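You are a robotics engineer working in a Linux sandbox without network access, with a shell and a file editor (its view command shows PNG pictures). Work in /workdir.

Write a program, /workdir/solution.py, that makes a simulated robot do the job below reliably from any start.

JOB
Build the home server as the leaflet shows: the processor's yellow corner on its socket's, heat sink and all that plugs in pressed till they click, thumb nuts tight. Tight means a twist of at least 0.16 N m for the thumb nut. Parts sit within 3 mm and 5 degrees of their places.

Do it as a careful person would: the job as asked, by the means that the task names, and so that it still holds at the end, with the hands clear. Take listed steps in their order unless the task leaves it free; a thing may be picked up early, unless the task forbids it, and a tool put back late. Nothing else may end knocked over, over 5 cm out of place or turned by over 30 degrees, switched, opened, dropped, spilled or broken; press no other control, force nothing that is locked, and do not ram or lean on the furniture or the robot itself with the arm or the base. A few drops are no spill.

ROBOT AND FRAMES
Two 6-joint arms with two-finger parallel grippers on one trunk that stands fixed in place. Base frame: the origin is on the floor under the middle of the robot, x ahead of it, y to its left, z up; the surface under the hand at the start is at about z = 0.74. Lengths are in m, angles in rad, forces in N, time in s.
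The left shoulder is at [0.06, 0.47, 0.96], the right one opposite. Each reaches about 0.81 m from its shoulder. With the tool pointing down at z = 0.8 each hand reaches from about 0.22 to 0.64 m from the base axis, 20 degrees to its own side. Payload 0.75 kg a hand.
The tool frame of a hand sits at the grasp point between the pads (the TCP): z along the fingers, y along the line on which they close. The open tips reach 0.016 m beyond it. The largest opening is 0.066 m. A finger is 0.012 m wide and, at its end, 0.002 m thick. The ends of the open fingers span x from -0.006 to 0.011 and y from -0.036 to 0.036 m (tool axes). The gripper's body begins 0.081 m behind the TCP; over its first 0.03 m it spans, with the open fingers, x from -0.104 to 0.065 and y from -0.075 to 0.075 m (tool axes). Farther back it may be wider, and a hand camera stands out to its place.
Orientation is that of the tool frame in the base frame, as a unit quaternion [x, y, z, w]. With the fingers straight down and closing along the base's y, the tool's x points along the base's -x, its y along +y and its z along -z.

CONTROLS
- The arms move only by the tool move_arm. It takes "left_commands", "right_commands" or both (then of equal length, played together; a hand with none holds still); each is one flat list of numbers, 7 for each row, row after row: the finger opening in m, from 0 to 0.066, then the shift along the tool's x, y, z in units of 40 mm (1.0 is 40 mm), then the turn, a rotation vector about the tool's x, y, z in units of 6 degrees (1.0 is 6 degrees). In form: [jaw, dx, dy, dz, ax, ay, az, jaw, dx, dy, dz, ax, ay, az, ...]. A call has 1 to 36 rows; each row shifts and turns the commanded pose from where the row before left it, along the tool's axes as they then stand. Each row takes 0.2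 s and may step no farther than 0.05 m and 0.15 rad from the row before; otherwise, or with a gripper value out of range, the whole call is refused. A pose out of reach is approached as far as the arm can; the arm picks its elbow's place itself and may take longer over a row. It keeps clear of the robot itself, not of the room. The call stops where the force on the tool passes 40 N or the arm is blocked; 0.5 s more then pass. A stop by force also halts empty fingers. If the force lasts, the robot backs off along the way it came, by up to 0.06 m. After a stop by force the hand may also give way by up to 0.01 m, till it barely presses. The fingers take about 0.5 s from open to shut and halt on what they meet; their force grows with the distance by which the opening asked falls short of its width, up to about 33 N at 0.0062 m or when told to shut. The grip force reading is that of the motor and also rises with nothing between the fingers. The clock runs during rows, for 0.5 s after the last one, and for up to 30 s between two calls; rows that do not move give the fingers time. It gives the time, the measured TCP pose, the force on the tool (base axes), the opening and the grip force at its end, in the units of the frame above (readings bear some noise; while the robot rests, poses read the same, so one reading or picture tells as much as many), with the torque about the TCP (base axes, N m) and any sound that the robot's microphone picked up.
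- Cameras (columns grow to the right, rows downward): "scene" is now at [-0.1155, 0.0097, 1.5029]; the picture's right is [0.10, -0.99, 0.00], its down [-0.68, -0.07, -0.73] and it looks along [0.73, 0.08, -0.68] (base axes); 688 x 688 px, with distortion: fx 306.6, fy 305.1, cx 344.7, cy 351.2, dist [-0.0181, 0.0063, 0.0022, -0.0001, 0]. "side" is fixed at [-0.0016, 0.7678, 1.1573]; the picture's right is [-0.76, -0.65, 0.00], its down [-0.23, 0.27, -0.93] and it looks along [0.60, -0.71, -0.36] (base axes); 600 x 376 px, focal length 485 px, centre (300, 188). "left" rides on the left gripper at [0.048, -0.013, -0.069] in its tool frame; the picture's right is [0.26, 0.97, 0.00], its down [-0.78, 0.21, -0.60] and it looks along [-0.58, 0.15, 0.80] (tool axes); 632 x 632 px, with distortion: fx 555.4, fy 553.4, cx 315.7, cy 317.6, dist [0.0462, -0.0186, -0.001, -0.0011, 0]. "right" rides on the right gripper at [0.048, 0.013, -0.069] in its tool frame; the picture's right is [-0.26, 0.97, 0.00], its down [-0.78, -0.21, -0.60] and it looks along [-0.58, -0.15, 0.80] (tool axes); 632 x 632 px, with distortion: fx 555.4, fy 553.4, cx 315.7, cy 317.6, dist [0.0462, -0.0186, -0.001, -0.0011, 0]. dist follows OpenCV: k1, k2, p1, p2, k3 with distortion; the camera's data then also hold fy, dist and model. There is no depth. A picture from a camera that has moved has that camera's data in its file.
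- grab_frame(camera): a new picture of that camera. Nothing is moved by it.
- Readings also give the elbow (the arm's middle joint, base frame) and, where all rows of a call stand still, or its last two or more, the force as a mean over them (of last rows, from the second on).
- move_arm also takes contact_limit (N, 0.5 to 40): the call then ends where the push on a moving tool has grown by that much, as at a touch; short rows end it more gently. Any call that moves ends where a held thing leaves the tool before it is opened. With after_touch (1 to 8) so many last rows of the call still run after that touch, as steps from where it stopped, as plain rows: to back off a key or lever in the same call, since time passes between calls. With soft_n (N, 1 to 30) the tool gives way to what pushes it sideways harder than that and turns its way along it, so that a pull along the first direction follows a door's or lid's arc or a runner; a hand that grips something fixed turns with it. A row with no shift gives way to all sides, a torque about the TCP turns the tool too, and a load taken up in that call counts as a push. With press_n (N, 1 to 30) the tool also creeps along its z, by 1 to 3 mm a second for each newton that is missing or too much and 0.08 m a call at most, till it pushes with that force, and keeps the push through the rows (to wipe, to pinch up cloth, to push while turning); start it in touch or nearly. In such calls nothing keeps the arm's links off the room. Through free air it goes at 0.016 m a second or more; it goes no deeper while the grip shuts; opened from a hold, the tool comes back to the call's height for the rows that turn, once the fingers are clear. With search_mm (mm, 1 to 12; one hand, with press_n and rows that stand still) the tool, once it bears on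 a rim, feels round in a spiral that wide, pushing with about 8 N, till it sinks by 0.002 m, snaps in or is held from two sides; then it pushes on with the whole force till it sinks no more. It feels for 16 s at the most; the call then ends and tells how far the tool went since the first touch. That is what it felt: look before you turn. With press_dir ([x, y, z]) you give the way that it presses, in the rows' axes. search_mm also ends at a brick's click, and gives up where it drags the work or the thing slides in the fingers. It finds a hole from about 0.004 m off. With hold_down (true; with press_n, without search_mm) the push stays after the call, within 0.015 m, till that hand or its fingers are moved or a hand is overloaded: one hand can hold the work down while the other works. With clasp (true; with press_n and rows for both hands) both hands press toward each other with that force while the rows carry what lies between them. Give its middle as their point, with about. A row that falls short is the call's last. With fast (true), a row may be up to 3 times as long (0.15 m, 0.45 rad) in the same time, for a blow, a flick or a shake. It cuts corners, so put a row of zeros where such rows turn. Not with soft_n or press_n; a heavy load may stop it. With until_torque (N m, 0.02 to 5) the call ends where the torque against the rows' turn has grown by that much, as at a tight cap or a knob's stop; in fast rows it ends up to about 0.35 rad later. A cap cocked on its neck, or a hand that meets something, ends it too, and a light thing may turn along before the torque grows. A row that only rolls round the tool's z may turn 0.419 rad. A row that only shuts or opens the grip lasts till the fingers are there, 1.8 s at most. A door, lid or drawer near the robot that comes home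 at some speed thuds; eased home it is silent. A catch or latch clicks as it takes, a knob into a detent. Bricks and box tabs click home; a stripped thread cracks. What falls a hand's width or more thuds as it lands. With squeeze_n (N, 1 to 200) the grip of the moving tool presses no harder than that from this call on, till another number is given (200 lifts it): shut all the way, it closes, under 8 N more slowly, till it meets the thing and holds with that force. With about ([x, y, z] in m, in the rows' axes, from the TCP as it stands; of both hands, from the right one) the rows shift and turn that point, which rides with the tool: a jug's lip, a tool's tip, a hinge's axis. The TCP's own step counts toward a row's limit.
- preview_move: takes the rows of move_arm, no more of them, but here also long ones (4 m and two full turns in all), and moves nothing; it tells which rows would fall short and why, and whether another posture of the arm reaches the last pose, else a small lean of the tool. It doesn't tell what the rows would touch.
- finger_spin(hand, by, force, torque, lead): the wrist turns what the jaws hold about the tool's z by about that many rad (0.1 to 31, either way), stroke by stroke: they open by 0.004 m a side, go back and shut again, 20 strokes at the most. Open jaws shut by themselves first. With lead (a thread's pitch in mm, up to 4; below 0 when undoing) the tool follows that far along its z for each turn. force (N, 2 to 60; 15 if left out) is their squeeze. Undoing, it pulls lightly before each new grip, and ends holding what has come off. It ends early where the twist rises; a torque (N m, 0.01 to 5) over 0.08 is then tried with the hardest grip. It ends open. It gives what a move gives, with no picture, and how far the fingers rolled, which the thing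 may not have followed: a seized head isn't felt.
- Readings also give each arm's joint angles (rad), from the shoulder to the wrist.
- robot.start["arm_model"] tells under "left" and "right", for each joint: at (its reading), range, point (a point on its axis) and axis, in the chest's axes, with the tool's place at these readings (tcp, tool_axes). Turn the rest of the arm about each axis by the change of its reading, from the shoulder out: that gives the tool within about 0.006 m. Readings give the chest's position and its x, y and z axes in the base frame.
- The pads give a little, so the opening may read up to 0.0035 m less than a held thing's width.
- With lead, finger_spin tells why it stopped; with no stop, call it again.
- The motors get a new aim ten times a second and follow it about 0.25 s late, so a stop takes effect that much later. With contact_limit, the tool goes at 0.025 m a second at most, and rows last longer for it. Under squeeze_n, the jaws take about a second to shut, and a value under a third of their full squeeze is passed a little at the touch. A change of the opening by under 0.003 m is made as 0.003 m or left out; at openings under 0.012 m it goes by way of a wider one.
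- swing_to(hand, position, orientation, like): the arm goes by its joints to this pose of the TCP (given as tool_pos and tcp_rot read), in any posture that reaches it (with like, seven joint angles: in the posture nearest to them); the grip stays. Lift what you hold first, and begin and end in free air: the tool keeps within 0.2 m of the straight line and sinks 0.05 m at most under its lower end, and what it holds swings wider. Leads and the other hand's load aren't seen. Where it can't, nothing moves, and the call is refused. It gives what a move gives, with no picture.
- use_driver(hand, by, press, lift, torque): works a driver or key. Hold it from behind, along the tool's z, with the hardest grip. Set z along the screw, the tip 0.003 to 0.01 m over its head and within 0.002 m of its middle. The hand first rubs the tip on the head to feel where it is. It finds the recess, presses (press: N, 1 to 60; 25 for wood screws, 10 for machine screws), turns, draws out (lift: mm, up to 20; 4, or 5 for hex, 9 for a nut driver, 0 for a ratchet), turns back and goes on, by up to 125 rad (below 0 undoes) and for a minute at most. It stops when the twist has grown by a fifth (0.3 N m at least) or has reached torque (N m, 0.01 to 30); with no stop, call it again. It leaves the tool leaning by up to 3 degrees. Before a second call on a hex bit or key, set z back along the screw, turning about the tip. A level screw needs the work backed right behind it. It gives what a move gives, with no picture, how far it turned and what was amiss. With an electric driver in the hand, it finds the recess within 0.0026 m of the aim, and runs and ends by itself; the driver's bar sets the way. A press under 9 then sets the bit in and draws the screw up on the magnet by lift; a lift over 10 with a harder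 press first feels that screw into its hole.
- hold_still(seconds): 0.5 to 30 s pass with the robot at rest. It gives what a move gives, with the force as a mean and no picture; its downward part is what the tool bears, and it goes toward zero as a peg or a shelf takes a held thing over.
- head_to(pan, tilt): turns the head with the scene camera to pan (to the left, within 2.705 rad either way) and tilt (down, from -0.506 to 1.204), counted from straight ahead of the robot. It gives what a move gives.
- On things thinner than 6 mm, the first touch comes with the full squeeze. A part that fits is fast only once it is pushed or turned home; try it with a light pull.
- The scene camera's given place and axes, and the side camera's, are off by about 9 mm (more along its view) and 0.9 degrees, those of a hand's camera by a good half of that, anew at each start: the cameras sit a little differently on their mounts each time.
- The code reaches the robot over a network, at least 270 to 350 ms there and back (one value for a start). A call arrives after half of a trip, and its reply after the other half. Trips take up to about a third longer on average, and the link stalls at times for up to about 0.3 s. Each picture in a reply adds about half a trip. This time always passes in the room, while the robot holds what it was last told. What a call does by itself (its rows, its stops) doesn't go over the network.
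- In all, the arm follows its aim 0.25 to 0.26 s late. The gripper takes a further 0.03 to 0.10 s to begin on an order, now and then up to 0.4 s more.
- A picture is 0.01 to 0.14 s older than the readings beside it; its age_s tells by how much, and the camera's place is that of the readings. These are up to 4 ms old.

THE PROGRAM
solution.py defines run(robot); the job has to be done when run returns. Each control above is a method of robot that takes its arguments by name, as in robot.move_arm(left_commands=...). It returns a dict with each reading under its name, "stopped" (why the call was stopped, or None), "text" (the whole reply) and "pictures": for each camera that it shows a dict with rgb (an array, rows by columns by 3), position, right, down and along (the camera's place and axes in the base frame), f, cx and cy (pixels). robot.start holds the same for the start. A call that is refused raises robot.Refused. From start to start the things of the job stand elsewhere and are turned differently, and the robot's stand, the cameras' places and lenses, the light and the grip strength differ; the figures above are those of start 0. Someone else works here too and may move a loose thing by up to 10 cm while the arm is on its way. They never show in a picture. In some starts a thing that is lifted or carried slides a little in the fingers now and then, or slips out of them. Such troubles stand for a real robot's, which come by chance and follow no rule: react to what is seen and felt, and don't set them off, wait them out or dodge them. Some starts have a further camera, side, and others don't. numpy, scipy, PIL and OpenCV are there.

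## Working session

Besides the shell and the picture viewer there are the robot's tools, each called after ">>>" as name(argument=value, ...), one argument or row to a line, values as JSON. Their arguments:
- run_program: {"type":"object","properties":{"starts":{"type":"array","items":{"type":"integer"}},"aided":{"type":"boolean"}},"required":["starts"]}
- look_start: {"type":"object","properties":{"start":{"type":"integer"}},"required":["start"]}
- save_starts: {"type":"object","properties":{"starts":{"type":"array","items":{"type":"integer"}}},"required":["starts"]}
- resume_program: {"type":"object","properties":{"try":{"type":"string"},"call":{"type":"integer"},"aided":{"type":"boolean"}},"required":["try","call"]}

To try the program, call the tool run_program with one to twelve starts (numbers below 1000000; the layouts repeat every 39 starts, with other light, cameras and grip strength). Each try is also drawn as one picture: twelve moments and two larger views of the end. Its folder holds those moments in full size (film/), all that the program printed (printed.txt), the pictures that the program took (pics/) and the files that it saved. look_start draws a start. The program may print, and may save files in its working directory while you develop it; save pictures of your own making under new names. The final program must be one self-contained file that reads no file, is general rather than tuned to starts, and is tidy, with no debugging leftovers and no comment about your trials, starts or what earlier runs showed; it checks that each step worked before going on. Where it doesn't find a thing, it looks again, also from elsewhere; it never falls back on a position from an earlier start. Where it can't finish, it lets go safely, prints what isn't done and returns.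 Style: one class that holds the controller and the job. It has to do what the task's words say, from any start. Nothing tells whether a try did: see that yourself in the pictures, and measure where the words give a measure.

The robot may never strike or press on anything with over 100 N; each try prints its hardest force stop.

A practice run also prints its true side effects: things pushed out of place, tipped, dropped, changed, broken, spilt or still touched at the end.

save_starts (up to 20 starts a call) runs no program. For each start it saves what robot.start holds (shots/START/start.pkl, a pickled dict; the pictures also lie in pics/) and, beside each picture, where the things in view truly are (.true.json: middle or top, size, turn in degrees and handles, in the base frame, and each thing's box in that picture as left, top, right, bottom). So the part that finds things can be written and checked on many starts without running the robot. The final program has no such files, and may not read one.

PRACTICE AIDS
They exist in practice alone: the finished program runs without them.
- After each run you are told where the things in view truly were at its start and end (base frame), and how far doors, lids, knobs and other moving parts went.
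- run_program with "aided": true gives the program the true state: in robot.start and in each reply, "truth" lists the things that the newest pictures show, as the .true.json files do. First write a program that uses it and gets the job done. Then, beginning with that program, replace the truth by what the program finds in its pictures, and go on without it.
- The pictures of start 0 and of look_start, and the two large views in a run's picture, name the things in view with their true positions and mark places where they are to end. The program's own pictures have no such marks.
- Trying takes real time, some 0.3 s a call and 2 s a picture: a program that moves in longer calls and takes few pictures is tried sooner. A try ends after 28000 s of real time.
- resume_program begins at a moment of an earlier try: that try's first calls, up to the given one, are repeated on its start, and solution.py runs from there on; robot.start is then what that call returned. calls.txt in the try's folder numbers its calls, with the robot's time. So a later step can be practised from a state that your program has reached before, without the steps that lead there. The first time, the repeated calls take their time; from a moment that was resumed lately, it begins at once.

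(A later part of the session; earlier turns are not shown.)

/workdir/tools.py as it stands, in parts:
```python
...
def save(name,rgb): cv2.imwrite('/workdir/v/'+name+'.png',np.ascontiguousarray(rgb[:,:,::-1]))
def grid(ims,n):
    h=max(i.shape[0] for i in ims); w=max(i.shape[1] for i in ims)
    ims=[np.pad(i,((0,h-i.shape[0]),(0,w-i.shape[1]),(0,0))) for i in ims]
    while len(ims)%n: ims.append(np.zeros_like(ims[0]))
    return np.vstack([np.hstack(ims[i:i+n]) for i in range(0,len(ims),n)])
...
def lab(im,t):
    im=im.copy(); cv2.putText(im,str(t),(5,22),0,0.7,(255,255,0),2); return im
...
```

```bash
cd /workdir && cat devtail.py e9.py tools.py build.py ed.py pr.sh; cat e3.py e5.py e6.py e7.py e8.py
```

```text
import pickle, time, sys, traceback
sys.path.insert(0,'/workdir')
np.set_printoptions(suppress=True,precision=1,linewidth=200)
def mm(v): return np.array2string(np.asarray(v)/UNITS[:len(v)],precision=1,floatmode='fixed').replace('\n','')
class Spy:
    def __init__(s,r): s.r=r; s.start=r.start; s.Refused=r.Refused; s.n=0; s.truth=r.start.get('truth'); s.log=[]; s.t=0
    def __getattr__(s,k):
        f=getattr(s.r,k)
        def g(**a):
            s.n+=1; r=f(**a)
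            if r.get('truth'): s.truth=r['truth']
            if 't' in r: s.t=r['t']
            s.last={x:y for x,y in r.items() if x not in('pictures','truth')}
            s.log.append((k,a,s.last))
            known=('stopped','text','t','truth','pictures','taken','chest position','chest axes','head pan, tilt','stops so far')
            odd={x:y for x,y in r.items() if x not in known and not x.endswith(('_tool_pos','_tcp_rot','_force','_moment','_finger_gap','_joint angles','_elbow','mean force')) and 'joints allow' not in x}
            if odd or r.get('stopped'): print('   !call',s.n,k,r.get('stopped') and r['stopped'][:110],odd)
            return r
        return g
class Dev(ServerBuilder):
    verbose=True; keep=True
    def __init__(s,robot):
        s.np=0; s.t0=time.time(); s.pic=None
        if 'RESUME' in globals():
            s.robot=Spy(robot); st,n,s.robot.start=pickle.load(open(RESUME,'rb')); s.__dict__.update(st); s.robot.n=n; s.cache={}; s.note(robot.start)
        else: super().__init__(Spy(robot))
    def mark(s,tag=''):
        pickle.dump((s.state(),s.robot.n,{k:v for k,v in s.robot.start.items() if k!='pictures'}),open('c%03d.pkl'%s.robot.n,'wb')); s.say('MARK',tag)
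    def say(s,*a): print('[%d t%.0f r%.0f]'%(s.robot.n,s.robot.t,time.time()-s.t0),*a)
    def state(s): return {k:v for k,v in s.__dict__.items() if k not in('robot','cache','pic','t0')}
    def look(s,camera):
        pic=super().look(camera); s.np+=1; pic['n']=s.np
        pic['show']=(255*(pic['rgb']/255.)**0.65).astype(np.uint8)
        if s.keep: pickle.dump(({k:v for k,v in pic.items() if k not in('show',)},s.state(),s.robot.truth),open('p%03d.pkl'%s.np,'wb'))
        cv2.imwrite('o%03d.jpg'%s.np,pic['show'][:,:,::-1])
        return pic
    def match(s,pic,name,extra=0.0):
        f=super().match(pic,name,extra)
        if s.verbose: s.say(' pic',pic['n'],pic['camera'][:5],name,'share %.2f count %d'%(f['share'],f['count']),'move',mm(f['move']),'sd',mm(np.sqrt(np.diag(np.linalg.inv(np.linalg.inv(f['doubt'])+f['info'])))))
        if 'edges' in f:
            for (u,v),h in zip(pixels(pic,carry(f['pose'],f['edges']['points'])),f['hit']): cv2.circle(pic['show'],(int(u*16),int(v*16)),12,(0,255,255) if h>0.4 else (255,0,0),-1,cv2.LINE_AA,4)
            cv2.imwrite('o%03d.jpg'%pic['n'],pic['show'][:,:,::-1])
        return f
    def settle(s,side,goal,*a,**k):
        n=s.robot.n; e=apart(goal,s.where(side)); r=super().settle(side,goal,*a,**k)
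        if s.verbose: s.say(' settle',s.robot.n-n,mm(e),'->',mm(apart(goal,s.where(side))))
        return r
    def bear(s,side,pose,point,force,**k):
        r=super().bear(side,pose,point,force,**k); force=force[0]
        if s.verbose: s.say(' bear',np.asarray(force),'F',np.array(r.get(side+'_mean force')),'M',r[side+'_moment'],s.rel(s.held[side]) if s.held[side] else mm(apart(s.where(side),pose)))
        return r
    def travel(s,side,goal):
        t=time.time(); r=super().travel(side,goal)
        if s.risk>0.15: s.say(' TRAVEL risk %.2f'%s.risk)
        return r
    def play(s,aims,**k):
        r=super().play(aims,**k)
        if k.get('still')==0 and s.verbose and 'hauled' in s.__dict__: s.say('  haul',s.hauled[0],*['%s miss %s pull %s F %s gap %.1f'%(x[0],mm(s.hauled[1][x]),s.hauled[2][x][:2],s.force[x],s.gap[x]*1e3) for x in s.hauled[1]])
        return r
    def choose_holds(s,sides,name,path,o):
        c,g=super().choose_holds(sides,name,path,o); s.say('HOLD',name,c,'of',len(path),*['%s %s tilt %.0f'%(x,mm(T[:3,3]),np.arccos(-T[2,2])/DEG) for x,T in g.items()],'goal',mm(path[-1][:2,3]),'%.1f'%(yaw_of(path[-1])/DEG)); return c,g
    def shove(s,name,goal):
        s.mark('shove '+name); s.__dict__.pop('hauled',0); super().shove(name,goal); s.pos(name)
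    def pos(s,*names):
        for n in names: T=s.where(n); s.say('POS',n,mm(T[:3,3]),'yaw %.1f tilt %.1f'%(yaw_of(T)/DEG,np.arccos(min(T[2,2],1))/DEG))
    def true(s,name,truth=None):
        return [t for t in (truth or s.robot.start['truth']) if t['name']==name]
    def cheat(s):
        T=s.robot.start['truth']; c=s.true('server chassis')[0]; flat=spread_of((6,6,1.5,0.05,0.05,2))
        s.believe('chassis',lying(*c['centre'][:2],c['yaw']*DEG),flat)
        c=s.true('processor')[0]; s.believe('parts tray',lying(*c['centre'][:2],c['yaw']*DEG)@frame((-0.085,-0.005,0)),flat)
        P=np.array(sorted([t['centre'][:2] for t in s.true('spacer tube')],key=lambda p:-p[1]))
        c=s.true('clear cover')[0]
        s.believe('cover tray',lying(*c['centre'][:2],(wrap(c['yaw']*DEG+np.pi/2,np.pi)-np.pi/2))@frame((0,0.04,0)),flat)
        for n,p in PARTS.items():
            s.believe(n,frame(np.array(p['home'])*MM),spread_of((.4,.4,.2,.2,.2,.4)),p['on'])
            if n!='clear cover': s.nested.add(n)
    def calib(s):
        for side in SIDES:
            sd=np.sqrt(np.diag(s.cov)); print(side,'joints',s.value[side+' joints']/DEG,'sd',np.round(sd[s.index[side+' joints']]/DEG,2).tolist(),'eye',mm(s.value[side+' camera'][:3,3]),'sd',mm(sd[s.index[side+' camera']]))
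    def end(s): pickle.dump(s.robot.log,open('log.pkl','wb')); s.say('end')
def run(robot):
    d=Dev(robot)
    try: experiment(d)
    except Exception: traceback.print_exc(file=sys.stdout)
    d.end()
def _rel(s,name): return mm(untwist(inv(s.seat(name))@s.where(name)@inv(frame(axes=s.bound[name][:3,:3]))))
Dev.rel=_rel
def _st(s,side,tag,name=None): s.say(tag,'F',s.force[side],'gap %.1f'%(s.gap[side]*1000),s.rel(name) if name else '')
Dev.st=_st
def _warm(d,right=True):
    d.cheat()
    for side,y in(('right',-0.36),('left',0.36)): d.travel(side,frame((0.36,y,1.05),DOWN))
    for side,views in (('right',[('cover tray',0.33,60,0),('cover tray',0.25,-60,0),('cover tray',0.25,20,35),('chassis',0.25,60,20)]),
                       ('left',[('parts tray',0.33,-20,0),('parts tray',0.25,80,0),('parts tray',0.25,-110,0),('parts tray',0.25,-30,35),('chassis',0.28,-45,5)])):
        for name,dist,h,t in views:
            if d.vantage(side,d.where(name)[:3,3]+UP*0.03,dist,h*DEG,t*DEG): d.see(d.look(side),name)
        d.learn_friction(side); print(d.slack[side]*1000)
        d.travel(side,frame((0.36,0.36*(1 if side=='left' else -1),1.05),DOWN))
    d.calib()
Dev.warm=_warm
def _truth(s,name):
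    T=s.robot.truth or []; ch=[t for t in T if t['name']=='server chassis']
    key={'first memory module':'memory module','second memory module':'memory module'}.get(name,name)
    for t in T:
        if t['name']==key or (key.startswith(t['name'])): print('   truth',t['name'],t['centre'],t['yaw'],t['tilt'],'in chassis',mm(carry(inv(lying(*ch[0]['centre'][:2],ch[0]['yaw']*DEG)),t['centre'])) if ch else '')
Dev.tr=_truth
def experiment(d):
    if 'RESUME' not in globals():
        d.survey(); d.calib(); print('edge',d.table_edge); d.pos('chassis','parts tray','cover tray','clear cover'); d.mark('surveyed')
    d.stage(); d.mark('staged')
import numpy as np, cv2, json, pickle, glob, os
def load(png):
    p=json.load(open(png[:-4]+'.json'))
    p['rgb']=cv2.imread(png)[:,:,::-1].copy()
    return p
def camT(p):
    Rm=np.c_[p['right'],p['down'],p['along']]
    u,_,vt=np.linalg.svd(Rm)
    T=np.eye(4); T[:3,:3]=u@vt; T[:3,3]=p['position']; return T
def proj(p,P,T=None):
    T=camT(p) if T is None else T
    Q=(np.asarray(P,float)-T[:3,3])@T[:3,:3]
    x=Q[...,0]/Q[...,2]; y=Q[...,1]/Q[...,2]
    k1,k2,p1,p2,k3=p.get('dist',[0]*5)
    r2=x*x+y*y; s=1+r2*(k1+r2*(k2+r2*k3))
    xd=x*s+2*p1*x*y+p2*(r2+2*x*x); yd=y*s+p1*(r2+2*y*y)+2*p2*x*y
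    return np.stack([p['f']*xd+p['cx'],p.get('fy',p['f'])*yd+p['cy']],-1)
def rays(p,uv):
    K=np.array([[p['f'],0,p['cx']],[0,p.get('fy',p['f']),p['cy']],[0,0,1]])
    n=cv2.undistortPoints(np.asarray(uv,float).reshape(-1,1,2),K,np.array(p.get('dist',[0]*5),float)).reshape(-1,2)
    return np.c_[n,np.ones(len(n))]
def onplane(p,uv,z,T=None):
    T=camT(p) if T is None else T
    d=rays(p,uv)@T[:3,:3].T
    return T[:3,3]+d*((z-T[2,3])/d[:,2])[:,None]
def top(p,z,x0,x1,y0,y1,res,T=None):
    xs=np.arange(x1,x0,-res); ys=np.arange(y1,y0,-res)
    X,Y=np.meshgrid(xs,ys,indexing='ij')
    uv=proj(p,np.stack([X,Y,np.full_like(X,z)],-1),T).astype(np.float32)
    return cv2.remap(p['rgb'],uv[...,0],uv[...,1],cv2.INTER_CUBIC)
def save(name,rgb): cv2.imwrite('/workdir/v/'+name+'.png',np.ascontiguousarray(rgb[:,:,::-1]))
def grid(ims,n):
    h=max(i.shape[0] for i in ims); w=max(i.shape[1] for i in ims)
    ims=[np.pad(i,((0,h-i.shape[0]),(0,w-i.shape[1]),(0,0))) for i in ims]
    while len(ims)%n: ims.append(np.zeros_like(ims[0]))
    return np.vstack([np.hstack(ims[i:i+n]) for i in range(0,len(ims),n)])
def pk(run,n): return pickle.load(open(glob.glob(f'/workdir/runs/{run:03d}_*/p{n:03d}.pkl')[0],'rb'))
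def lab(im,t):
    im=im.copy(); cv2.putText(im,str(t),(5,22),0,0.7,(255,255,0),2); return im
def bright(im,g=0.7): return (255*(im/255.)**g).astype(np.uint8)
def crop(im,x,y,w,h,k,g=0.5):
    c=cv2.resize(bright(im[y:y+h,x:x+w],g),None,fx=k,fy=k,interpolation=cv2.INTER_CUBIC)
    for u in range((x+19)//20*20,x+w,20): cv2.putText(c,str(u),(int((u-x+.5)*k),10),0,0.35,(255,255,0)); cv2.line(c,(int((u-x+.5)*k),0),(int((u-x+.5)*k),14),(255,255,0))
    for v in range((y+19)//20*20,y+h,20): cv2.putText(c,str(v),(0,int((v-y+.5)*k)),0,0.35,(255,255,0)); cv2.line(c,(0,int((v-y+.5)*k)),(14,int((v-y+.5)*k)),(255,255,0))
    return c
def plan(p,T,z,x0,x1,y0,y1,res=0.25,g=0.6,step=10):
    """view of plane z (mm, body frame; T = camera in body) with a mm grid"""
    xs=np.arange(x0,x1,res); ys=np.arange(y1,y0,-res)
    X,Y=np.meshgrid(xs,ys)
    uv=proj(p,np.stack([X,Y,np.full_like(X,z)],-1)/1000,T).astype(np.float32)
    im=bright(cv2.remap(p['rgb'],uv[...,0],uv[...,1],cv2.INTER_CUBIC),g)
    for x in range(int(np.ceil(x0/step))*step,int(x1),step):
        u=int(round((x-x0)/res)); cv2.putText(im,str(x),(u-8,10),0,0.33,(255,255,0))
        for y in range(int(np.ceil(y0/step))*step,int(y1),step):
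            v=int(round((y1-y)/res)); cv2.drawMarker(im,(u,v),(255,0,0),0,3)
    for y in range(int(np.ceil(y0/step))*step,int(y1),step): cv2.putText(im,str(y),(0,int(round((y1-y)/res))+3),0,0.33,(255,255,0))
    return im
def restore(run,n):
    import core
    pic,st,T=pk(run,n); d=core.ServerBuilder.__new__(core.ServerBuilder); d.__dict__.update(st); d.cache={}
    return d,pic,T
def scatter(sets,title='',w=520,h=380):
    im=np.full((h,w,3),255,np.uint8); X=np.concatenate([s[0] for s in sets]); Y=np.concatenate([s[1] for s in sets])
    x0,x1,y0,y1=X.min(),X.max()+1e-9,Y.min(),Y.max()+1e-9
    px=lambda x:int(45+(x-x0)/(x1-x0)*(w-60)); py=lambda y:int(h-25-(y-y0)/(y1-y0)*(h-50))
    for v in np.linspace(x0,x1,6): cv2.line(im,(px(v),0),(px(v),h),(220,)*3); cv2.putText(im,'%.3g'%v,(px(v)-15,h-8),0,0.4,(0,0,0))
    for v in np.linspace(y0,y1,6): cv2.line(im,(0,py(v)),(w,py(v)),(220,)*3); cv2.putText(im,'%.3g'%v,(2,py(v)),0,0.4,(0,0,0))
    for xs,ys,c in sets:
        for x,y in zip(xs,ys): cv2.circle(im,(px(x),py(y)),3,c,-1)
    cv2.putText(im,title,(w//2,15),0,0.5,(0,0,0)); return im
def overlay(p,f,g=0.6,k=1):
    import core
    im=cv2.resize(bright(p['rgb'],g),None,fx=k,fy=k,interpolation=cv2.INTER_CUBIC)
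    if 'edges' in f:
        for (u,v),h in zip((core.pixels(p,core.carry(f['pose'],f['edges']['points']))+0.5)*k-0.5,f['hit']): cv2.circle(im,(int(u*16),int(v*16)),14,(0,255,255) if h>0.4 else (255,0,0),-1,cv2.LINE_AA,4)
    return im
def around(p,f,k=2,g=0.6,m=20,size=None):
    import core
    uv=core.pixels(p,core.carry(f['pose'],f['edges']['points'])); a=np.maximum(uv.min(0)-m,0).astype(int); b=(uv.max(0)+m).astype(int)
    if size: k=size/(b-a).max()
    return overlay(p,f,g,k)[int(a[1]*k):int(b[1]*k),int(a[0]*k):int(b[0]*k)]
def wire(p,blocks,pose,k=4,g=0.6,m=15,size=None,color=(0,255,255)):
    import core, itertools
    segs=[]
    for b in blocks:
        if b['round']:
            c=(b['low']+b['high'])/2; r=(b['high']-b['low'])[0]/2; a=np.linspace(0,2*np.pi,25)
            for z in (b['low'][2],b['high'][2]): segs.append(np.c_[c[0]+r*np.cos(a),c[1]+r*np.sin(a),np.full(25,z)])
        else:
            C=np.array(list(itertools.product(*zip(b['low'],b['high']))))
            segs+=[np.linspace(C[i],C[j],5) for i in range(8) for j in range(i) if bin(i^j).count('1')==1]
    U=[core.pixels(p,core.carry(pose,s/1000)) for s in segs]; A=np.concatenate(U); h,w=p['rgb'].shape[:2]
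    a=np.clip(A.min(0)-m,0,[w-40,h-40]).astype(int); b=np.clip(A.max(0)+m,a+30,[w,h]).astype(int)
    if size: k=size/(b-a).max()
    im=cv2.resize(bright(p['rgb'][a[1]:b[1],a[0]:b[0]],g),None,fx=k,fy=k,interpolation=cv2.INTER_CUBIC); raw=im.copy()
    for u in U: cv2.polylines(im,[(((u-a+0.5)*k-0.5)*16).astype(np.int32)],False,color,1,cv2.LINE_AA,4)
    return im,raw
import sys,glob
s=''.join(open(f).read() for f in sorted(glob.glob('/workdir/src/*.py')))
open('/workdir/core.py','w').write(s)
if len(sys.argv)>1 and sys.argv[1]!='final':
    s+='\n\n'+open('/workdir/devtail.py').read()+'\n\n'+open('/workdir/'+sys.argv[1]).read()
if len(sys.argv)>2: s+='\nRESUME=%r\n'%glob.glob('/workdir/runs/%03d_*/c%03d.pkl'%(int(sys.argv[2]),int(sys.argv[3])))[0]
if len(sys.argv)>1: open('/workdir/solution.py','w').write(s); compile(s,'solution.py','exec')
def sub(f,a,b,n=1):
    f=f if '.' in f else {'g':'src/10_geom.py','a':'src/20_arm.py','m':'src/30_models.py','v':'src/40_vision.py','c':'src/50_class.py','p':'src/60_parts.py'}[f]
    s=open(f).read(); assert s.count(a)>=1,(f,a); assert n==0 or s.count(a)==1,('many',a); open(f,'w').write(s.replace(a,b))
def redef(f,name,new):
    """replace the function/method called name"""
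    import re
    f=f if '.' in f else {'g':'src/10_geom.py','a':'src/20_arm.py','m':'src/30_models.py','v':'src/40_vision.py','c':'src/50_class.py','p':'src/60_parts.py'}[f]
    L=open(f).read().split('\n'); i=[k for k,l in enumerate(L) if re.match(r'\s*def %s\('%name,l)]; assert len(i)==1,(name,i); i=i[0]
    ind=len(L[i])-len(L[i].lstrip()); j=i+1
    while j<len(L) and (not L[j].strip() or len(L[j])-len(L[j].lstrip())>ind): j+=1
    while not L[j-1].strip(): j-=1
    L[i:j]=new.strip('\n').split('\n') if new.strip() else []
    if not new.strip():
        while i<len(L)-1 and not L[i].strip(): del L[i]
    open(f,'w').write('\n'.join(L))
#!/bin/bash
# pr.sh RUN [from-pattern] [exclude-pattern]
f=$(ls -d runs/$(printf %03d $1)_*)/printed.txt
sed -n "/${2:-.}/,\$p" $f | grep -v "${3:-zzzz}" | sed 's/ sd \[.*//; s/ M \[[^]]*\]//; s/  */ /g' | cut -c1-170
def experiment(d):
    if 'RESUME' not in globals(): d.warm()
    side='left'; d.watch('right')
    for name in list(PARTS)[:11]:
        if name in d.fitted: continue
        d.mark(name)
        m,grip,w=d.choose_grip(side,name); d.say('==',name,'merit %.2f'%m,'grip',mm(grip[:3,3]),grip[:3,2],grip[:3,0])
        if m<-5: continue
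        d.pick(side,name,grip,w); d.st(side,'picked')
        if d.gap[side]<0.001: break
        d.travel(side,d.tool_for(name,PARTS[name]['entry']*MM+0.014))
        for k in range(3):
            d.line_up(side,name); d.st(side,'lined',name); d.tr(name)
            if d.enter(side,name): break
            d.say('NOT IN'); d.glide(side,d.tool_for(name,PARTS[name]['entry']*MM+0.012))
        else: break
        if name!='processor': ok=d.press_home(side,name)
        d.let_go(side,name,w); d.st(side,'left',name)
        p=d.look('right'); d.see(p,'chassis'); d.match(p,name)
        d.tr(name)
        d.fitted.add(name); d.nested.add(name)
    d.mark('done'); print(d.slack['left']*1000)
def experiment(d):
    if 'RESUME' not in globals(): d.warm()
    side='right'
    for k in (0,2,1,3):
        name='spacer tube %d'%(k+1)
        if name in d.fitted: continue
        d.mark(name)
        m,grip,w,place=d.choose_grip(side,name,d.seat(name)); d.say('==',name,'merit %.2f'%m,'grip',mm(grip[:3,3]),'tilt %.0f'%(np.arccos(-grip[2,2])/DEG))
        d.bound[name]=inv(d.where('chassis'))@place
        if m<-5: continue
        d.pick(side,name,grip,w); d.st(side,'picked')
        if d.gap[side]<0.001: break
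        d.travel(side,d.tool_for(name,PARTS[name]['entry']*MM+0.014))
        y=d.where(side)[:3,1]; y=y*np.sign(-y[1])
        print(d.vantage('left',d.where(name)[:3,3]+UP*0.01,0.25,np.arctan2(y[1],y[0]),40*DEG))
        for k in range(3):
            d.line_up(side,name); d.st(side,'lined',name); d.tr(name)
            if d.enter(side,name): break
            d.say('NOT IN'); d.glide(side,d.tool_for(name,PARTS[name]['entry']*MM+0.012))
        else: break
        p=d.look('left'); d.see(p,'chassis'); d.match(p,name,d.play_in_hand(name,(1,.3,1,.3,1,.3)))
        d.glide(side,d.tool_for(name,0.02),step=0.01); d.st(side,'down',name)
        d.let_go(side,name,w); d.st(side,'left',name)
        p=d.look('left'); d.see(p,'chassis'); d.match(p,name)
        d.tr(name)
        d.fitted.add(name); d.nested.add(name); d.park('left')
    d.mark('done')
def experiment(d):
    side='right'; name='clear cover'
    m,grip,w,place=d.choose_grip(side,name,d.seat(name)); d.say('==',name,'merit %.2f'%m,'grip',mm(grip[:3,3]),'tilt %.0f'%(np.arccos(-grip[2,2])/DEG))
    d.bound[name]=inv(d.where('chassis'))@place
    d.vantage(side,d.where(name)[:3,3],0.33,0,0); p=d.look(side); d.see(p,'cover tray'); d.see(p,name,[spread_of((3,3,0,0,0,2))])
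    d.pick(side,name,grip,w); d.st(side,'picked')
    d.travel(side,d.tool_for(name,PARTS[name]['entry']*MM+0.014))
    print(d.vantage('left',d.where(name)[:3,3],0.36,-60*DEG,20*DEG)); d.mark('over')
    for k in range(3):
        d.line_up(side,name); d.st(side,'lined',name); d.tr(name)
        if d.enter(side,name): break
        d.say('NOT IN'); d.glide(side,d.tool_for(name,PARTS[name]['entry']*MM+0.012))
    else: return
    p=d.look('left'); d.see(p,'chassis'); d.match(p,name,d.play_in_hand(name,(1,.3,1,.3,1,.3)))
    d.push(side,name,3,by=d.rise_of(name)); d.push(side,name,6)
    d.let_go(side,name,w); d.st(side,'left',name)
    p=d.look('left'); d.see(p,'chassis'); d.match(p,name)
    d.tr(name)
    d.fitted.add(name)
    d.mark('done')
def experiment(d):
    side='left'; name='thumb nut 3'
    d.park('right')
    d.mark('parked')
    m,grip,w,place=d.choose_grip(side,name,d.seat(name)); d.say('==',name,'merit %.2f'%m,'grip',mm(grip[:3,3]),'tilt %.0f'%(np.arccos(-grip[2,2])/DEG))
    d.bound[name]=inv(d.where('chassis'))@place
    d.pick(side,name,grip,w); d.st(side,'picked')
    d.travel(side,d.tool_for(name,PARTS[name]['entry']*MM+0.014))
    print(d.vantage('right',d.where(name)[:3,3]-UP*0.02,0.3,100*DEG,40*DEG)); d.mark('over')
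    point=d.value[name][:3,3]
    slides = [d.play_in_hand(name, (s, 0.05, s, 0.05, s, 0.05)) for s in (0.2, 3)]
    for rise in (0.008,0.004):
        for cam in SIDES:
            p=d.look(cam); d.see(p,'chassis',least=0.3); d.see(p,'clear cover',least=0.3); d.see(p,name,slides)
        d.settle(side,d.tool_for(name,0.010+rise),point,within=rise/4,height=2.5*MM)
    d.st(side,'lined',name); d.mark('lined')
    d.bear(side, d.tool_for(name, 0.007), point, [0 * UP], step=0.004)
    d.push(side,name,3); d.push(side,name,3,1.5)
    p=d.look('right'); d.see(p,'chassis',least=0.3); d.match(p,name,slides[0]); d.tr(name)
    d.mark('on')
    for k in range(3):
        r=d.call('finger_spin',hand=side,by=6.3,force=10,lead=1.0,torque=0.25); print(r['text'][:900])
        d.st(side,'spun'); print(mm(d.where(side)[:3,3]-d.seat(name)[:3,3]))
        p=d.look('right'); d.tr(name); p=d.look('left')
def experiment(d):
    side='left'; name='thumb nut 3'
    def rep(tag,r):
        d.say(tag,'q6 %.3f lag %.3f'%(d.angles[side][5],d.aim[side][5]-d.angles[side][5]),'Mz',r['left_moment'][2],'gap %.1f'%(d.gap[side]*1e3),r['left_grip_force'],mm(d.where(side)[:3,3]-d.seat(name)[:3,3]))
    def roll(to,step=0.4,**k):
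        by=d.aim[side][5]-to; n=int(abs(by)/step)+1
        r=d.call('move_arm',left_commands=[d.jaw[side],0,0,0,0,0,by/n/(6*DEG)]*n,**k)
        d.aim[side]=np.r_[d.aim[side][:5],d.angles[side][5] if r['stopped'] else to]
        return r
    rep('shut',d.set_jaw(side,0.0)); rep('to',roll(2.0))
    for k in range(40):
        lag=d.angles[side][5]-d.aim[side][5]
        r=roll(d.aim[side][5]-(0.1 if lag<0.016 else 0.03)); rep('fwd',r)
        if r['stopped'] or r.get('heard') or lag>0.1: break
    d.look('right'); d.look('left')
    d.mark('rolled')
```

```bash
cd /workdir && ls runs/027_start27 | head -50; ./pr.sh 27 . 'pic ' | cut -c1-220 | head -150
```

```text
c036.pkl
c057.pkl
c088.pkl
c120.pkl
c151.pkl
c177.pkl
c205.pkl
calls.txt
film
film.png
log.pkl
o013.jpg
o014.jpg
o015.jpg
o016.jpg
o017.jpg
o018.jpg
o019.jpg
o020.jpg
o021.jpg
o022.jpg
o023.jpg
o024.jpg
o025.jpg
o026.jpg
o027.jpg
o028.jpg
o029.jpg
o030.jpg
o031.jpg
o032.jpg
o033.jpg
o034.jpg
o035.jpg
o036.jpg
o037.jpg
o038.jpg
p013.pkl
p014.pkl
p015.pkl
p016.pkl
p017.pkl
p018.pkl
p019.pkl
p020.pkl
p021.pkl
p022.pkl
p023.pkl
p024.pkl
p025.pkl
[36 t0 r0] MARK shove parts tray
[36 t0 r1] HOLD parts tray 11 of 11 left [-128.2 13.0 22.0] tilt 0 goal [543.5 320.2] -91.6
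[39 t106 r5] settle 1 [ 6.6 -5.0 -18.3 -0.4 -1.1 -0.6] -> [-1.0 -0.7 -0.2 0.5 0.3 -0.1]
[41 t109 r6] settle 1 [-0.0 0.0 -2.8 0.1 0.0 0.1] -> [ 1.2 -0.3 -0.2 0.0 -0.3 0.1]
[44 t113 r11] haul 2 l miss [ 1.2 11.5] pull [-0.8 1.7] F [16.4 -9.7 -5.6] gap 3.7
[45 t115 r13] haul 3 l miss [2.3 6.4] pull [-0.5 2.4] F [12.1 -7.9 -4.7] gap 3.7
[46 t116 r15] haul 4 l miss [-0.1 2.0] pull [-0.7 2.7] F [15.7 -8.6 -6. ] gap 3.7
[47 t118 r17] haul 5 l miss [-1.3 -0.7] pull [-1.2 2.7] F [16.1 -7.7 -5.9] gap 3.7
[48 t119 r19] haul 6 l miss [-1.0 -0.1] pull [-1.6 2.8] F [15.8 -7.1 -5.5] gap 3.7
[49 t120 r20] haul 7 l miss [-0.6 -0.4] pull [-1.8 2.7] F [ 5.1 -4.9 -6.3] gap 3.7
[50 t122 r22] haul 8 l miss [ 0.2 -3.2] pull [-1.6 2.3] F [15.7 -6.2 -6.6] gap 3.7
[51 t123 r25] haul 9 l miss [ 0.5 -0.3] pull [-1.4 2.2] F [14.1 -6.1 -6.5] gap 3.7
[52 t125 r27] haul 10 l miss [-0.7 0.8] pull [-1.7 2.4] F [15.3 -4.5 -4.6] gap 3.7
[57 t134 r33] POS parts tray [544.9 321.0 740.4] yaw -91.0 tilt 0.0
[57 t134 r33] MARK shove chassis
[57 t134 r35] HOLD chassis 11 of 11 left [-101.9 82.2 62.2] tilt 40 right [-101.8 -82.1 62.2] tilt 40 goal [395.0 20.0] 14.0
[60 t144 r41] settle 1 [ 0.7 -22.9 -9.2 -1.7 -1.1 -0.3] -> [ 0.3 -0.5 -0.4 -0.2 -0.1 0.0]
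[62 t148 r42] settle 1 [ 1.8 -1.8 1.8 -0.3 0.1 0.1] -> [-0.6 0.9 1.4 0.5 0.8 -0.1]
[65 t156 r46] settle 1 [-15.4 4.9 -13.5 1.0 -0.9 0.3] -> [-1.4 0.5 -1.7 -0.3 0.1 0.0]
[66 t158 r47] settle 0 [ 0.0 0.6 -0.7 0.1 0.1 0.0] -> [ 0.0 0.6 -0.7 0.1 0.1 0.0]
[70 t164 r51] haul 2 l miss [-8.7 0.7] pull [-2. 2.6] F [ 18.2 -18.2 -10.9] gap 5.7 r miss [-0.8 2.4] pull [0.2 0.6] F [-9.6 -7.4 6.4] gap 5.5
[71 t165 r52] haul 3 l miss [-13.1 -2.2] pull [-4.3 4.7] F [ 17.8 -16.8 -10.5] gap 5.7 r miss [2.3 1.2] pull [1.4 1.6] F [-6.4 -4.8 3.9] gap 5.5
[72 t167 r54] haul 4 l miss [-12.6 -4.1] pull [-6. 5.3] F [ 18.6 -14. -9.3] gap 5.7 r miss [ 3.2 -0.2] pull [2.7 2.2] F [ 0.1 -1.8 -0.3] gap 5.5
[73 t169 r56] haul 5 l miss [-9.6 -3.3] pull [-7.2 5.6] F [ 13.8 -10.5 -10.2] gap 5.7 r miss [0.8 0.0] pull [3. 2.4] F [-12.5 -9.1 0.9] gap 5.7
[74 t170 r57] haul 6 l miss [4.6 2.8] pull [-6.9 6.4] F [ 18.2 -15.2 -11.3] gap 5.5 r miss [-1.9 2.2] pull [2.8 2.9] F [-10.9 -14.1 9.3] gap 5.7
[75 t172 r58] haul 7 l miss [2.0 2.2] pull [-7. 7.4] F [ 17.1 -13. -11.2] gap 5.7 r miss [-0.5 2.9] pull [3.2 4. ] F [-15.5 -17.8 9.7] gap 5.5
[76 t174 r60] haul 8 l miss [-0.5 0.0] pull [-7.2 7.6] F [ 15.8 -12.8 -11. ] gap 5.7 r miss [0.9 1.6] pull [3.9 4.9] F [-10.5 -14.7 7.8] gap 5.7
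[77 t175 r61] haul 9 l miss [0.8 0.6] pull [-7.1 7.8] F [ 13.8 -9.2 -11.8] gap 5.7 r miss [-1.9 1.2] pull [3.6 5.1] F [-14.2 -17.8 5.4] gap 5.5
[78 t176 r62] haul 10 l miss [ 2.2 -1.0] pull [-6.4 6.5] F [ 15.8 -8.1 -15.6] gap 5.7 r miss [ 0.9 -0.1] pull [3.8 5.2] F [-14.5 -16.2 5.2] gap 5.7
[88 t204 r79] POS chassis [395.2 21.9 740.1] yaw 14.0 tilt 0.0
[88 t204 r79] MARK shove chassis
[88 t204 r82] HOLD chassis 15 of 15 left [-101.5 79.0 74.0] tilt 0 right [103.7 -81.4 67.5] tilt 25 goal [395.0 20.0] -90.0
[91 t214 r87] settle 1 [ 3.9 -0.6 -25.7 0.2 0.0 -1.0] -> [ 1.1 0.4 0.0 -0.6 0.3 -0.3]
[92 t216 r87] settle 0 [ 0.2 -0.1 -1.0 -0.1 0.0 -0.5] -> [ 0.2 -0.1 -1.0 -0.1 0.0 -0.5]
[97 t226 r92] settle 3 [ 14.8 16.2 -13.4 1.2 -1.1 0.0] -> [-1.0 -1.4 -1.5 -0.3 -0.1 0.0]
[99 t229 r93] settle 1 [ 2.5 -0.0 0.6 0.2 -0.2 -0.1] -> [-0.8 0.6 -0.1 0.2 0.3 0.4]
[103 t235 r97] haul 2 l miss [7.3 4.5] pull [1.1 0.8] F [ 3.2 -11.4 -4.1] gap 6.0 r miss [ 2.3 -4.2] pull [-0.2 -0.7] F [14.8 15.3 -9.1] gap 5.5
[104 t236 r98] haul 3 l miss [-0.7 0.6] pull [0.9 1.1] F [ 4.1 -11.9 -3.9] gap 6.0 r miss [-0.0 0.7] pull [-0.1 -0.6] F [ 13.9 14.2 -10.4] gap 5.5
[105 t238 r100] haul 4 l miss [-1.4 -0.2] pull [0.5 1.2] F [ 4.2 -12.5 -3.1] gap 6.0 r miss [0.5 0.3] pull [ 0.2 -0.4] F [ 11.9 13.8 -10. ] gap 5.5
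[106 t240 r101] haul 5 l miss [0.4 0.8] pull [0.5 1.5] F [-9.4 3.5 7.6] gap 6.0 r miss [-0.5 -0.9] pull [-0.2 -0.7] F [ 11.9 14. -10.4] gap 5.5
[107 t241 r102] haul 6 l miss [4.0 1.8] pull [1.4 1.6] F [-15.8 3.8 9. ] gap 6.0 r miss [-0.3 -1.3] pull [-0.6 -1.2] F [ 12.2 15.4 -10.8] gap 5.5
[108 t243 r103] haul 7 l miss [9.7 4.9] pull [3.5 1.9] F [-28.2 7.2 12.7] gap 6.0 r miss [-0.5 -0.1] pull [-0.8 -1.3] F [ 13.2 14.5 -11.5] gap 5.7
 !call 109 move_arm stopped in row 5 (left hand): the force on the tool passed its limit at 40 N (the readings are from after the {'stopped in row 5 (left hand)': 'the fo
[109 t245 r105] haul 8 l miss [24.8 9.2] pull [9.2 1.5] F [2.5 0. 1.8] gap 3.2 r miss [-1.6 0.8] pull [-1.3 -1.4] F [-2.8 -2.7 1.7] gap 5.7
 !call 110 move_arm stopped in row 8 (left hand): the force on the tool passed its limit at 40 N (the readings are from after the {'stopped in row 8 (left hand)': 'the fo
[110 t247 r106] haul 9 l miss [35.3 2.7] pull [16.6 -1.4] F [0.5 2.3 1.6] gap 0.0 r miss [-9.0 0.9] pull [-4.4 -3. ] F [-1.5 -2.2 0.3] gap 5.7
[120 t272 r123] POS chassis [378.9 10.6 738.0] yaw -36.6 tilt 0.1
[120 t272 r123] MARK shove chassis
[120 t272 r126] HOLD chassis 9 of 9 left [-102.0 81.8 62.2] tilt 40 right [103.8 -82.0 67.5] tilt 25 goal [395.0 20.0] -90.0
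[124 t284 r131] settle 2 [ 5.2 14.0 -12.0 -0.7 -1.6 -0.7] -> [ 0.1 -0.0 0.4 0.4 -0.2 0.0]
[126 t288 r132] settle 1 [ 0.6 0.0 -2.0 0.1 -0.1 0.3] -> [-0.0 -0.8 0.2 0.1 -0.2 0.2]
[132 t299 r137] settle 4 [ 11.9 -1.0 -14.0 1.0 -1.1 0.3] -> [-0.2 -0.0 3.9 -0.6 -1.5 -0.0]
[134 t302 r138] settle 1 [ 0.6 -3.3 -1.0 -0.3 0.1 -0.2] -> [ 0.1 1.1 0.7 0.2 -0.3 0.3]
[138 t308 r142] haul 2 l miss [16.5 5.1] pull [ 5. -1.4] F [-26.1 -3.3 6.7] gap 3.7 r miss [-6.7 1.6] pull [-2. -0.8] F [ 3.8 -6.5 -0.4] gap 2.3
 !call 139 move_arm stopped in row 5 (left hand): the force on the tool passed its limit at 58 N (the readings are from after the {'stopped in row 5 (left hand)': 'the fo
[139 t310 r143] haul 3 l miss [33.0 7.9] pull [12.6 -4.1] F [-3.1 7.7 0.1] gap 2.3 r miss [-12.5 6.3] pull [-5.2 -1.3] F [-0.7 0.8 2.7] gap 2.3
 !call 140 move_arm stopped in row 9 (left hand): the force on the tool passed its limit at 56 N (the readings are from after the {'stopped in row 9 (left hand)': 'the fo
[140 t312 r144] haul 4 l miss [48.5 4.8] pull [19.9 -7.4] F [-2. 2.4 2.2] gap 2.3 r miss [-20.1 9.0] pull [-10.5 -2.3] F [-2. -2.3 0.7] gap 2.3
 !call 141 move_arm stopped in row 9 (left hand): the force on the tool passed its limit at 61 N (the readings are from after the {'stopped in row 9 (left hand)': 'the fo
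[141 t315 r146] haul 5 l miss [65.3 3.2] pull [ 26. -10.5] F [-2.1 3.1 0.7] gap 2.3 r miss [-30.2 13.4] pull [-18.3 -3.9] F [-3.2 -2.8 2. ] gap 2.3
[151 t339 r165] POS chassis [412.5 -10.2 740.1] yaw -61.6 tilt 0.0
[151 t339 r165] MARK shove chassis
[151 t339 r167] HOLD chassis 7 of 7 left [-102.0 -81.8 62.2] tilt 40 right [101.9 81.8 62.2] tilt 40 goal [395.0 20.0] -90.0
[154 t351 r172] settle 1 [-24.6 -13.9 -12.9 -0.6 -0.4 -1.5] -> [-0.8 -1.1 1.2 -0.3 -0.2 -0.1]
[156 t354 r174] settle 1 [-1.5 1.2 -1.6 -0.0 0.1 0.1] -> [ 0.4 -0.2 0.9 -0.4 -0.5 0.2]
[159 t362 r178] settle 1 [20.1 6.8 -5.6 1.1 -1.6 0.0] -> [ 0.7 0.8 -0.2 0.2 -0.3 -0.2]
[164 t370 r182] settle 4 [ 4.6 -9.7 -11.1 -1.0 0.6 -0.8] -> [ 2.9 -10.9 -10.7 -0.8 0.4 -0.9]
[177 t400 r198] POS chassis [407.6 -7.0 740.1] yaw -66.3 tilt 0.0
[177 t400 r198] MARK shove chassis
[177 t400 r200] HOLD chassis 6 of 6 left [-102.0 -81.8 62.2] tilt 40 right [102.1 -81.8 62.2] tilt 40 goal [395.0 20.0] -90.0
[180 t412 r204] settle 1 [-24.6 -10.8 -13.3 -0.5 -0.4 -1.8] -> [-0.6 -1.5 2.2 -0.3 -0.5 0.2]
 !call 185 move_arm stopped in row 3 (left hand): the force on the tool passed its limit at 40 N (the readings are from after the {'stopped in row 3 (left hand)': 'the fo
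[185 t419 r207] settle 4 [-2.8 -3.1 -7.2 -0.2 -0.8 -0.3] -> [ 1.1 -1.5 -5.4 -0.6 -0.9 -0.6]
[189 t430 r212] settle 2 [-20.4 11.1 -11.3 1.0 -1.2 0.9] -> [ 1.2 0.9 1.1 0.0 0.6 -0.0]
[192 t435 r213] settle 2 [-9.7 4.0 -5.0 -0.1 1.1 1.1] -> [ 0.9 0.1 1.7 -0.8 0.5 -0.1]
[205 t466 r231] POS chassis [395.1 84.7 740.4] yaw -44.5 tilt 0.0
[205 t466 r231] MARK shove chassis
[205 t466 r233] HOLD chassis 11 of 11 left [-101.9 81.8 62.2] tilt 40 right [101.8 -82.1 62.2] tilt 40 goal [395.0 20.0] -90.0
[210 t480 r239] settle 3 [ 7.6 -0.1 -16.6 -1.0 -3.5 1.0] -> [ 1.4 -0.1 3.0 0.0 0.3 0.3]
[211 t481 r239] settle 0 [-1.1 0.8 -1.7 0.6 0.3 0.1] -> [-1.1 0.8 -1.7 0.6 0.3 0.1]
[212 t487 r242] TRAVEL risk 0.30
[214 t490 r244] settle 1 [20.5 8.3 -9.6 0.9 -2.1 0.7] -> [-0.2 1.0 1.7 0.3 -0.4 -0.0]
[216 t493 r246] settle 1 [ 1.7 0.1 0.6 -0.1 -0.2 -0.0] -> [ 0.4 -0.4 -0.4 -0.1 0.2 -0.3]
Traceback (most recent call last):
 File "solution.py", line 1550, in run
 try: experiment(d)
 ~~~~~~~~~~^^^
 File "solution.py", line 1579, in experiment
 d.stage(); d.mark('staged')
 ~~~~~~~^^
 File "solution.py", line 1331, in stage
 self.slide("chassis", work, 0.008, 3 * DEG)
 ~~~~~~~~~~^^^^^^^^^^^^^^^^^^^^^^^^^^^^^^^^^
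 File "solution.py", line 1308, in slide
 self.shove(name, goal)
 ~~~~~~~~~~^^^^^^^^^^^^
 File "solution.py", line 1529, in shove
 s.mark('shove '+name); s.__dict__.pop('hauled',0); super().shove(name,goal); s.pos(name)
 ~~~~~~~~~~~~~^^^^^^^^^^^
 File "solution.py", line 1299, in shove
 self.park(side)
 ~~~~~~~~~^^^^^^
 File "solution.py", line 1136, in park
 self.travel(side, frame((0.36, 0.36 if side == "left" else -0.36, TABLE_Z + 0.31), DOWN))
 ~~~~~~~~~~~^^^^^^^^^^^^^^^^^^^^^^^^^^^^^^^^^^^^^^^^^^^^^^^^^^^^^^^^^^^^^^^^^^^^^^^^^^^^^^
 File "solution.py", line 1519, in travel
 t=time.time(); r=super().travel(side,goal)
 ~~~~~~~~~~~~~~^^^^^^^^^^^
 File "solution.py", line 1128, in travel
 raise Trouble(f"the {side} hand has no clear way")
<run_path>.Trouble: the right hand has no clear way
[227 t509 r259] end
```

View /workdir/runs/027_start27/film.png

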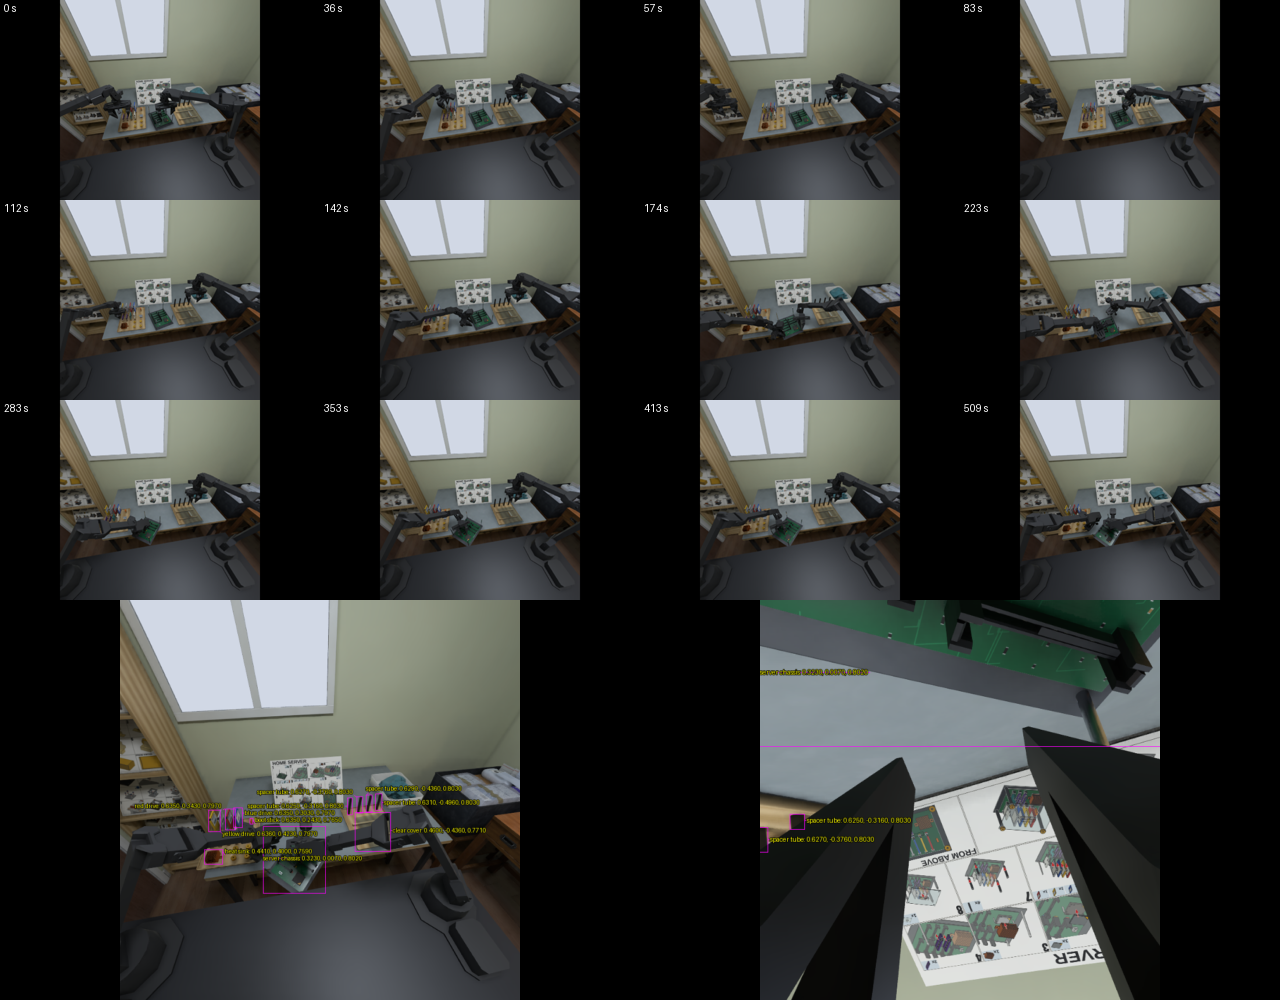

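```bash
cd /workdir && ls runs/027_start27/film; ./pr.sh 27 . | grep 'pic ' | head -40; cat > t3.py <<'E'
from tools import *
import glob
ims=[lab(cv2.imread(f'runs/027_start27/o{n:03d}.jpg')[:,:,::-1],n) for n in (17,18,19,20,21,22)]
save('a',cv2.resize(grid(ims,3),None,fx=0.8,fy=0.8))
E
python3 t3.py
```

```text
00_0s.png
01_36s.png
02_57s.png
03_83s.png
04_112s.png
05_142s.png
06_174s.png
07_223s.png
08_283s.png
09_353s.png
10_413s.png
11_509s.png
[38 t103 r4] pic 13 left parts tray share 0.68 count 47 move [-0.3 1.0 -1.0 -0.1 0.0 -0.1]
[56 t130 r32] pic 14 left parts tray share 0.60 count 56 move [-0.9 1.2 -0.0 -0.1 0.0 0.6]
[59 t142 r40] pic 15 left chassis share 0.82 count 261 move [-1.3 -0.1 0.7 -0.2 0.0 -0.1]
[64 t154 r45] pic 16 right chassis share 0.68 count 67 move [-0.8 0.6 0.4 0.2 -0.2 -0.1]
[83 t182 r67] pic 17 left chassis share 0.33 count 106 move [-1.6 1.9 -2.4 0.1 -0.0 -0.8]
[83 t182 r67] pic 17 left chassis share 0.35 count 111 move [-1.5 0.6 -2.8 0.4 -0.2 -0.8]
[83 t182 r68] pic 17 left chassis share 0.38 count 120 move [-1.1 -6.3 -3.5 0.2 -0.3 1.7]
[83 t182 r69] pic 17 left chassis share 0.19 count 29 move [ 1.3 -10.1 1.8 -0.0 0.2 0.4]
[83 t182 r69] pic 17 left chassis share 0.18 count 44 move [ 3.4 -4.9 0.4 -0.1 0.1 2.0]
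[83 t182 r69] pic 17 left chassis share 0.21 count 37 move [-0.9 -4.7 -0.3 -0.2 -0.1 -3.8]
[86 t189 r73] pic 18 right chassis share 0.31 count 23 move [ 2.2 -3.6 0.4 0.1 -0.1 -1.0]
[86 t189 r73] pic 18 right chassis share 0.30 count 22 move [ 2.3 -3.8 0.5 -0.0 -0.1 -1.0]
[86 t189 r74] pic 18 right chassis share 0.31 count 17 move [-10.7 -1.6 0.2 0.1 -0.1 -3.3]
[86 t189 r74] pic 18 right chassis share 0.32 count 28 move [-1.7 -2.4 -3.3 0.2 -0.1 -1.9]
[86 t189 r75] pic 18 right chassis share 0.33 count 28 move [-7.8 10.2 -3.2 0.1 0.1 7.3]
[86 t189 r75] pic 18 right chassis share 0.17 count 6 move [-2.6 5.1 1.1 0.1 0.1 -1.8]
[90 t211 r86] pic 19 left chassis share 0.45 count 218 move [-1.2 -2.0 -3.4 0.2 -0.1 -1.1]
[94 t220 r90] pic 20 right chassis share 0.47 count 35 move [ 1.4 4.4 1.4 0.3 -0.2 0.1]
[115 t253 r112] pic 21 left chassis share 0.13 count 41 move [-10.3 -5.7 -0.7 -0.0 0.1 -1.6]
[115 t253 r112] pic 21 left chassis share 0.13 count 40 move [-10.7 -4.7 0.2 -0.0 -0.1 -1.4]
[115 t253 r113] pic 21 left chassis share 0.55 count 178 move [ 1.1 -5.7 -2.5 0.0 -0.3 -2.4]
[115 t253 r114] pic 21 left chassis share 0.26 count 24 move [-6.1 -8.7 0.7 -0.1 0.1 -5.7]
[115 t253 r114] pic 21 left chassis share 0.56 count 181 move [ 9.2 3.5 -2.4 0.0 -0.3 5.2]
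[115 t253 r114] pic 21 left chassis share 0.11 count 56 move [ 1.2 2.0 -1.8 0.0 0.0 1.3]
[118 t260 r118] pic 22 right chassis share 0.34 count 15 move [ 1.8 0.7 1.1 0.2 0.2 -0.2]
[118 t260 r119] pic 22 right chassis share 0.53 count 25 move [ 2.9 0.6 0.5 0.1 -0.0 -1.3]
[118 t260 r119] pic 22 right chassis share 0.53 count 24 move [-0.2 -3.3 0.7 0.1 0.1 2.5]
[118 t260 r119] pic 22 right chassis share 0.25 count 11 move [-3.2 -7.9 0.3 0.1 0.1 5.3]
[118 t260 r120] pic 22 right chassis share 0.20 count 9 move [ 2.2 -4.7 0.4 0.1 -0.1 4.6]
[118 t260 r120] pic 22 right chassis share 0.17 count 8 move [-0.8 5.2 -0.3 0.1 0.0 -4.0]
[122 t280 r130] pic 23 left chassis share 0.28 count 18 move [-4.2 -0.4 0.7 -0.0 -0.3 1.9]
[128 t292 r135] pic 24 right chassis share 0.41 count 16 move [-0.7 1.6 0.2 -0.1 -0.1 0.3]
[146 t321 r152] pic 25 left chassis share 0.23 count 6 move [10.2 6.6 0.8 0.0 -0.1 -8.3]
[146 t321 r152] pic 25 left chassis share 0.20 count 5 move [15.9 11.2 0.5 0.2 0.0 -5.1]
[146 t321 r153] pic 25 left chassis share 0.50 count 2 move [-1.1 -4.2 -1.2 -0.1 0.0 -1.3]
[146 t321 r153] pic 25 left chassis share 0.44 count 30 move [ 7.1 4.0 0.2 0.1 -0.2 3.7]
[146 t321 r153] pic 25 left chassis share 0.53 count 13 move [-0.7 0.4 1.0 0.1 0.0 0.8]
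[146 t321 r153] pic 25 left chassis share 0.38 count 6 move [ 5.9 4.6 0.1 0.0 -0.0 2.6]
[149 t327 r157] pic 26 right chassis share 0.17 count 7 move [-3.1 -6.5 -1.4 0.1 0.1 -1.6]
[149 t327 r158] pic 26 right chassis share 0.14 count 5 move [-6.1 -8.8 -0.3 0.2 -0.1 -2.0]
```

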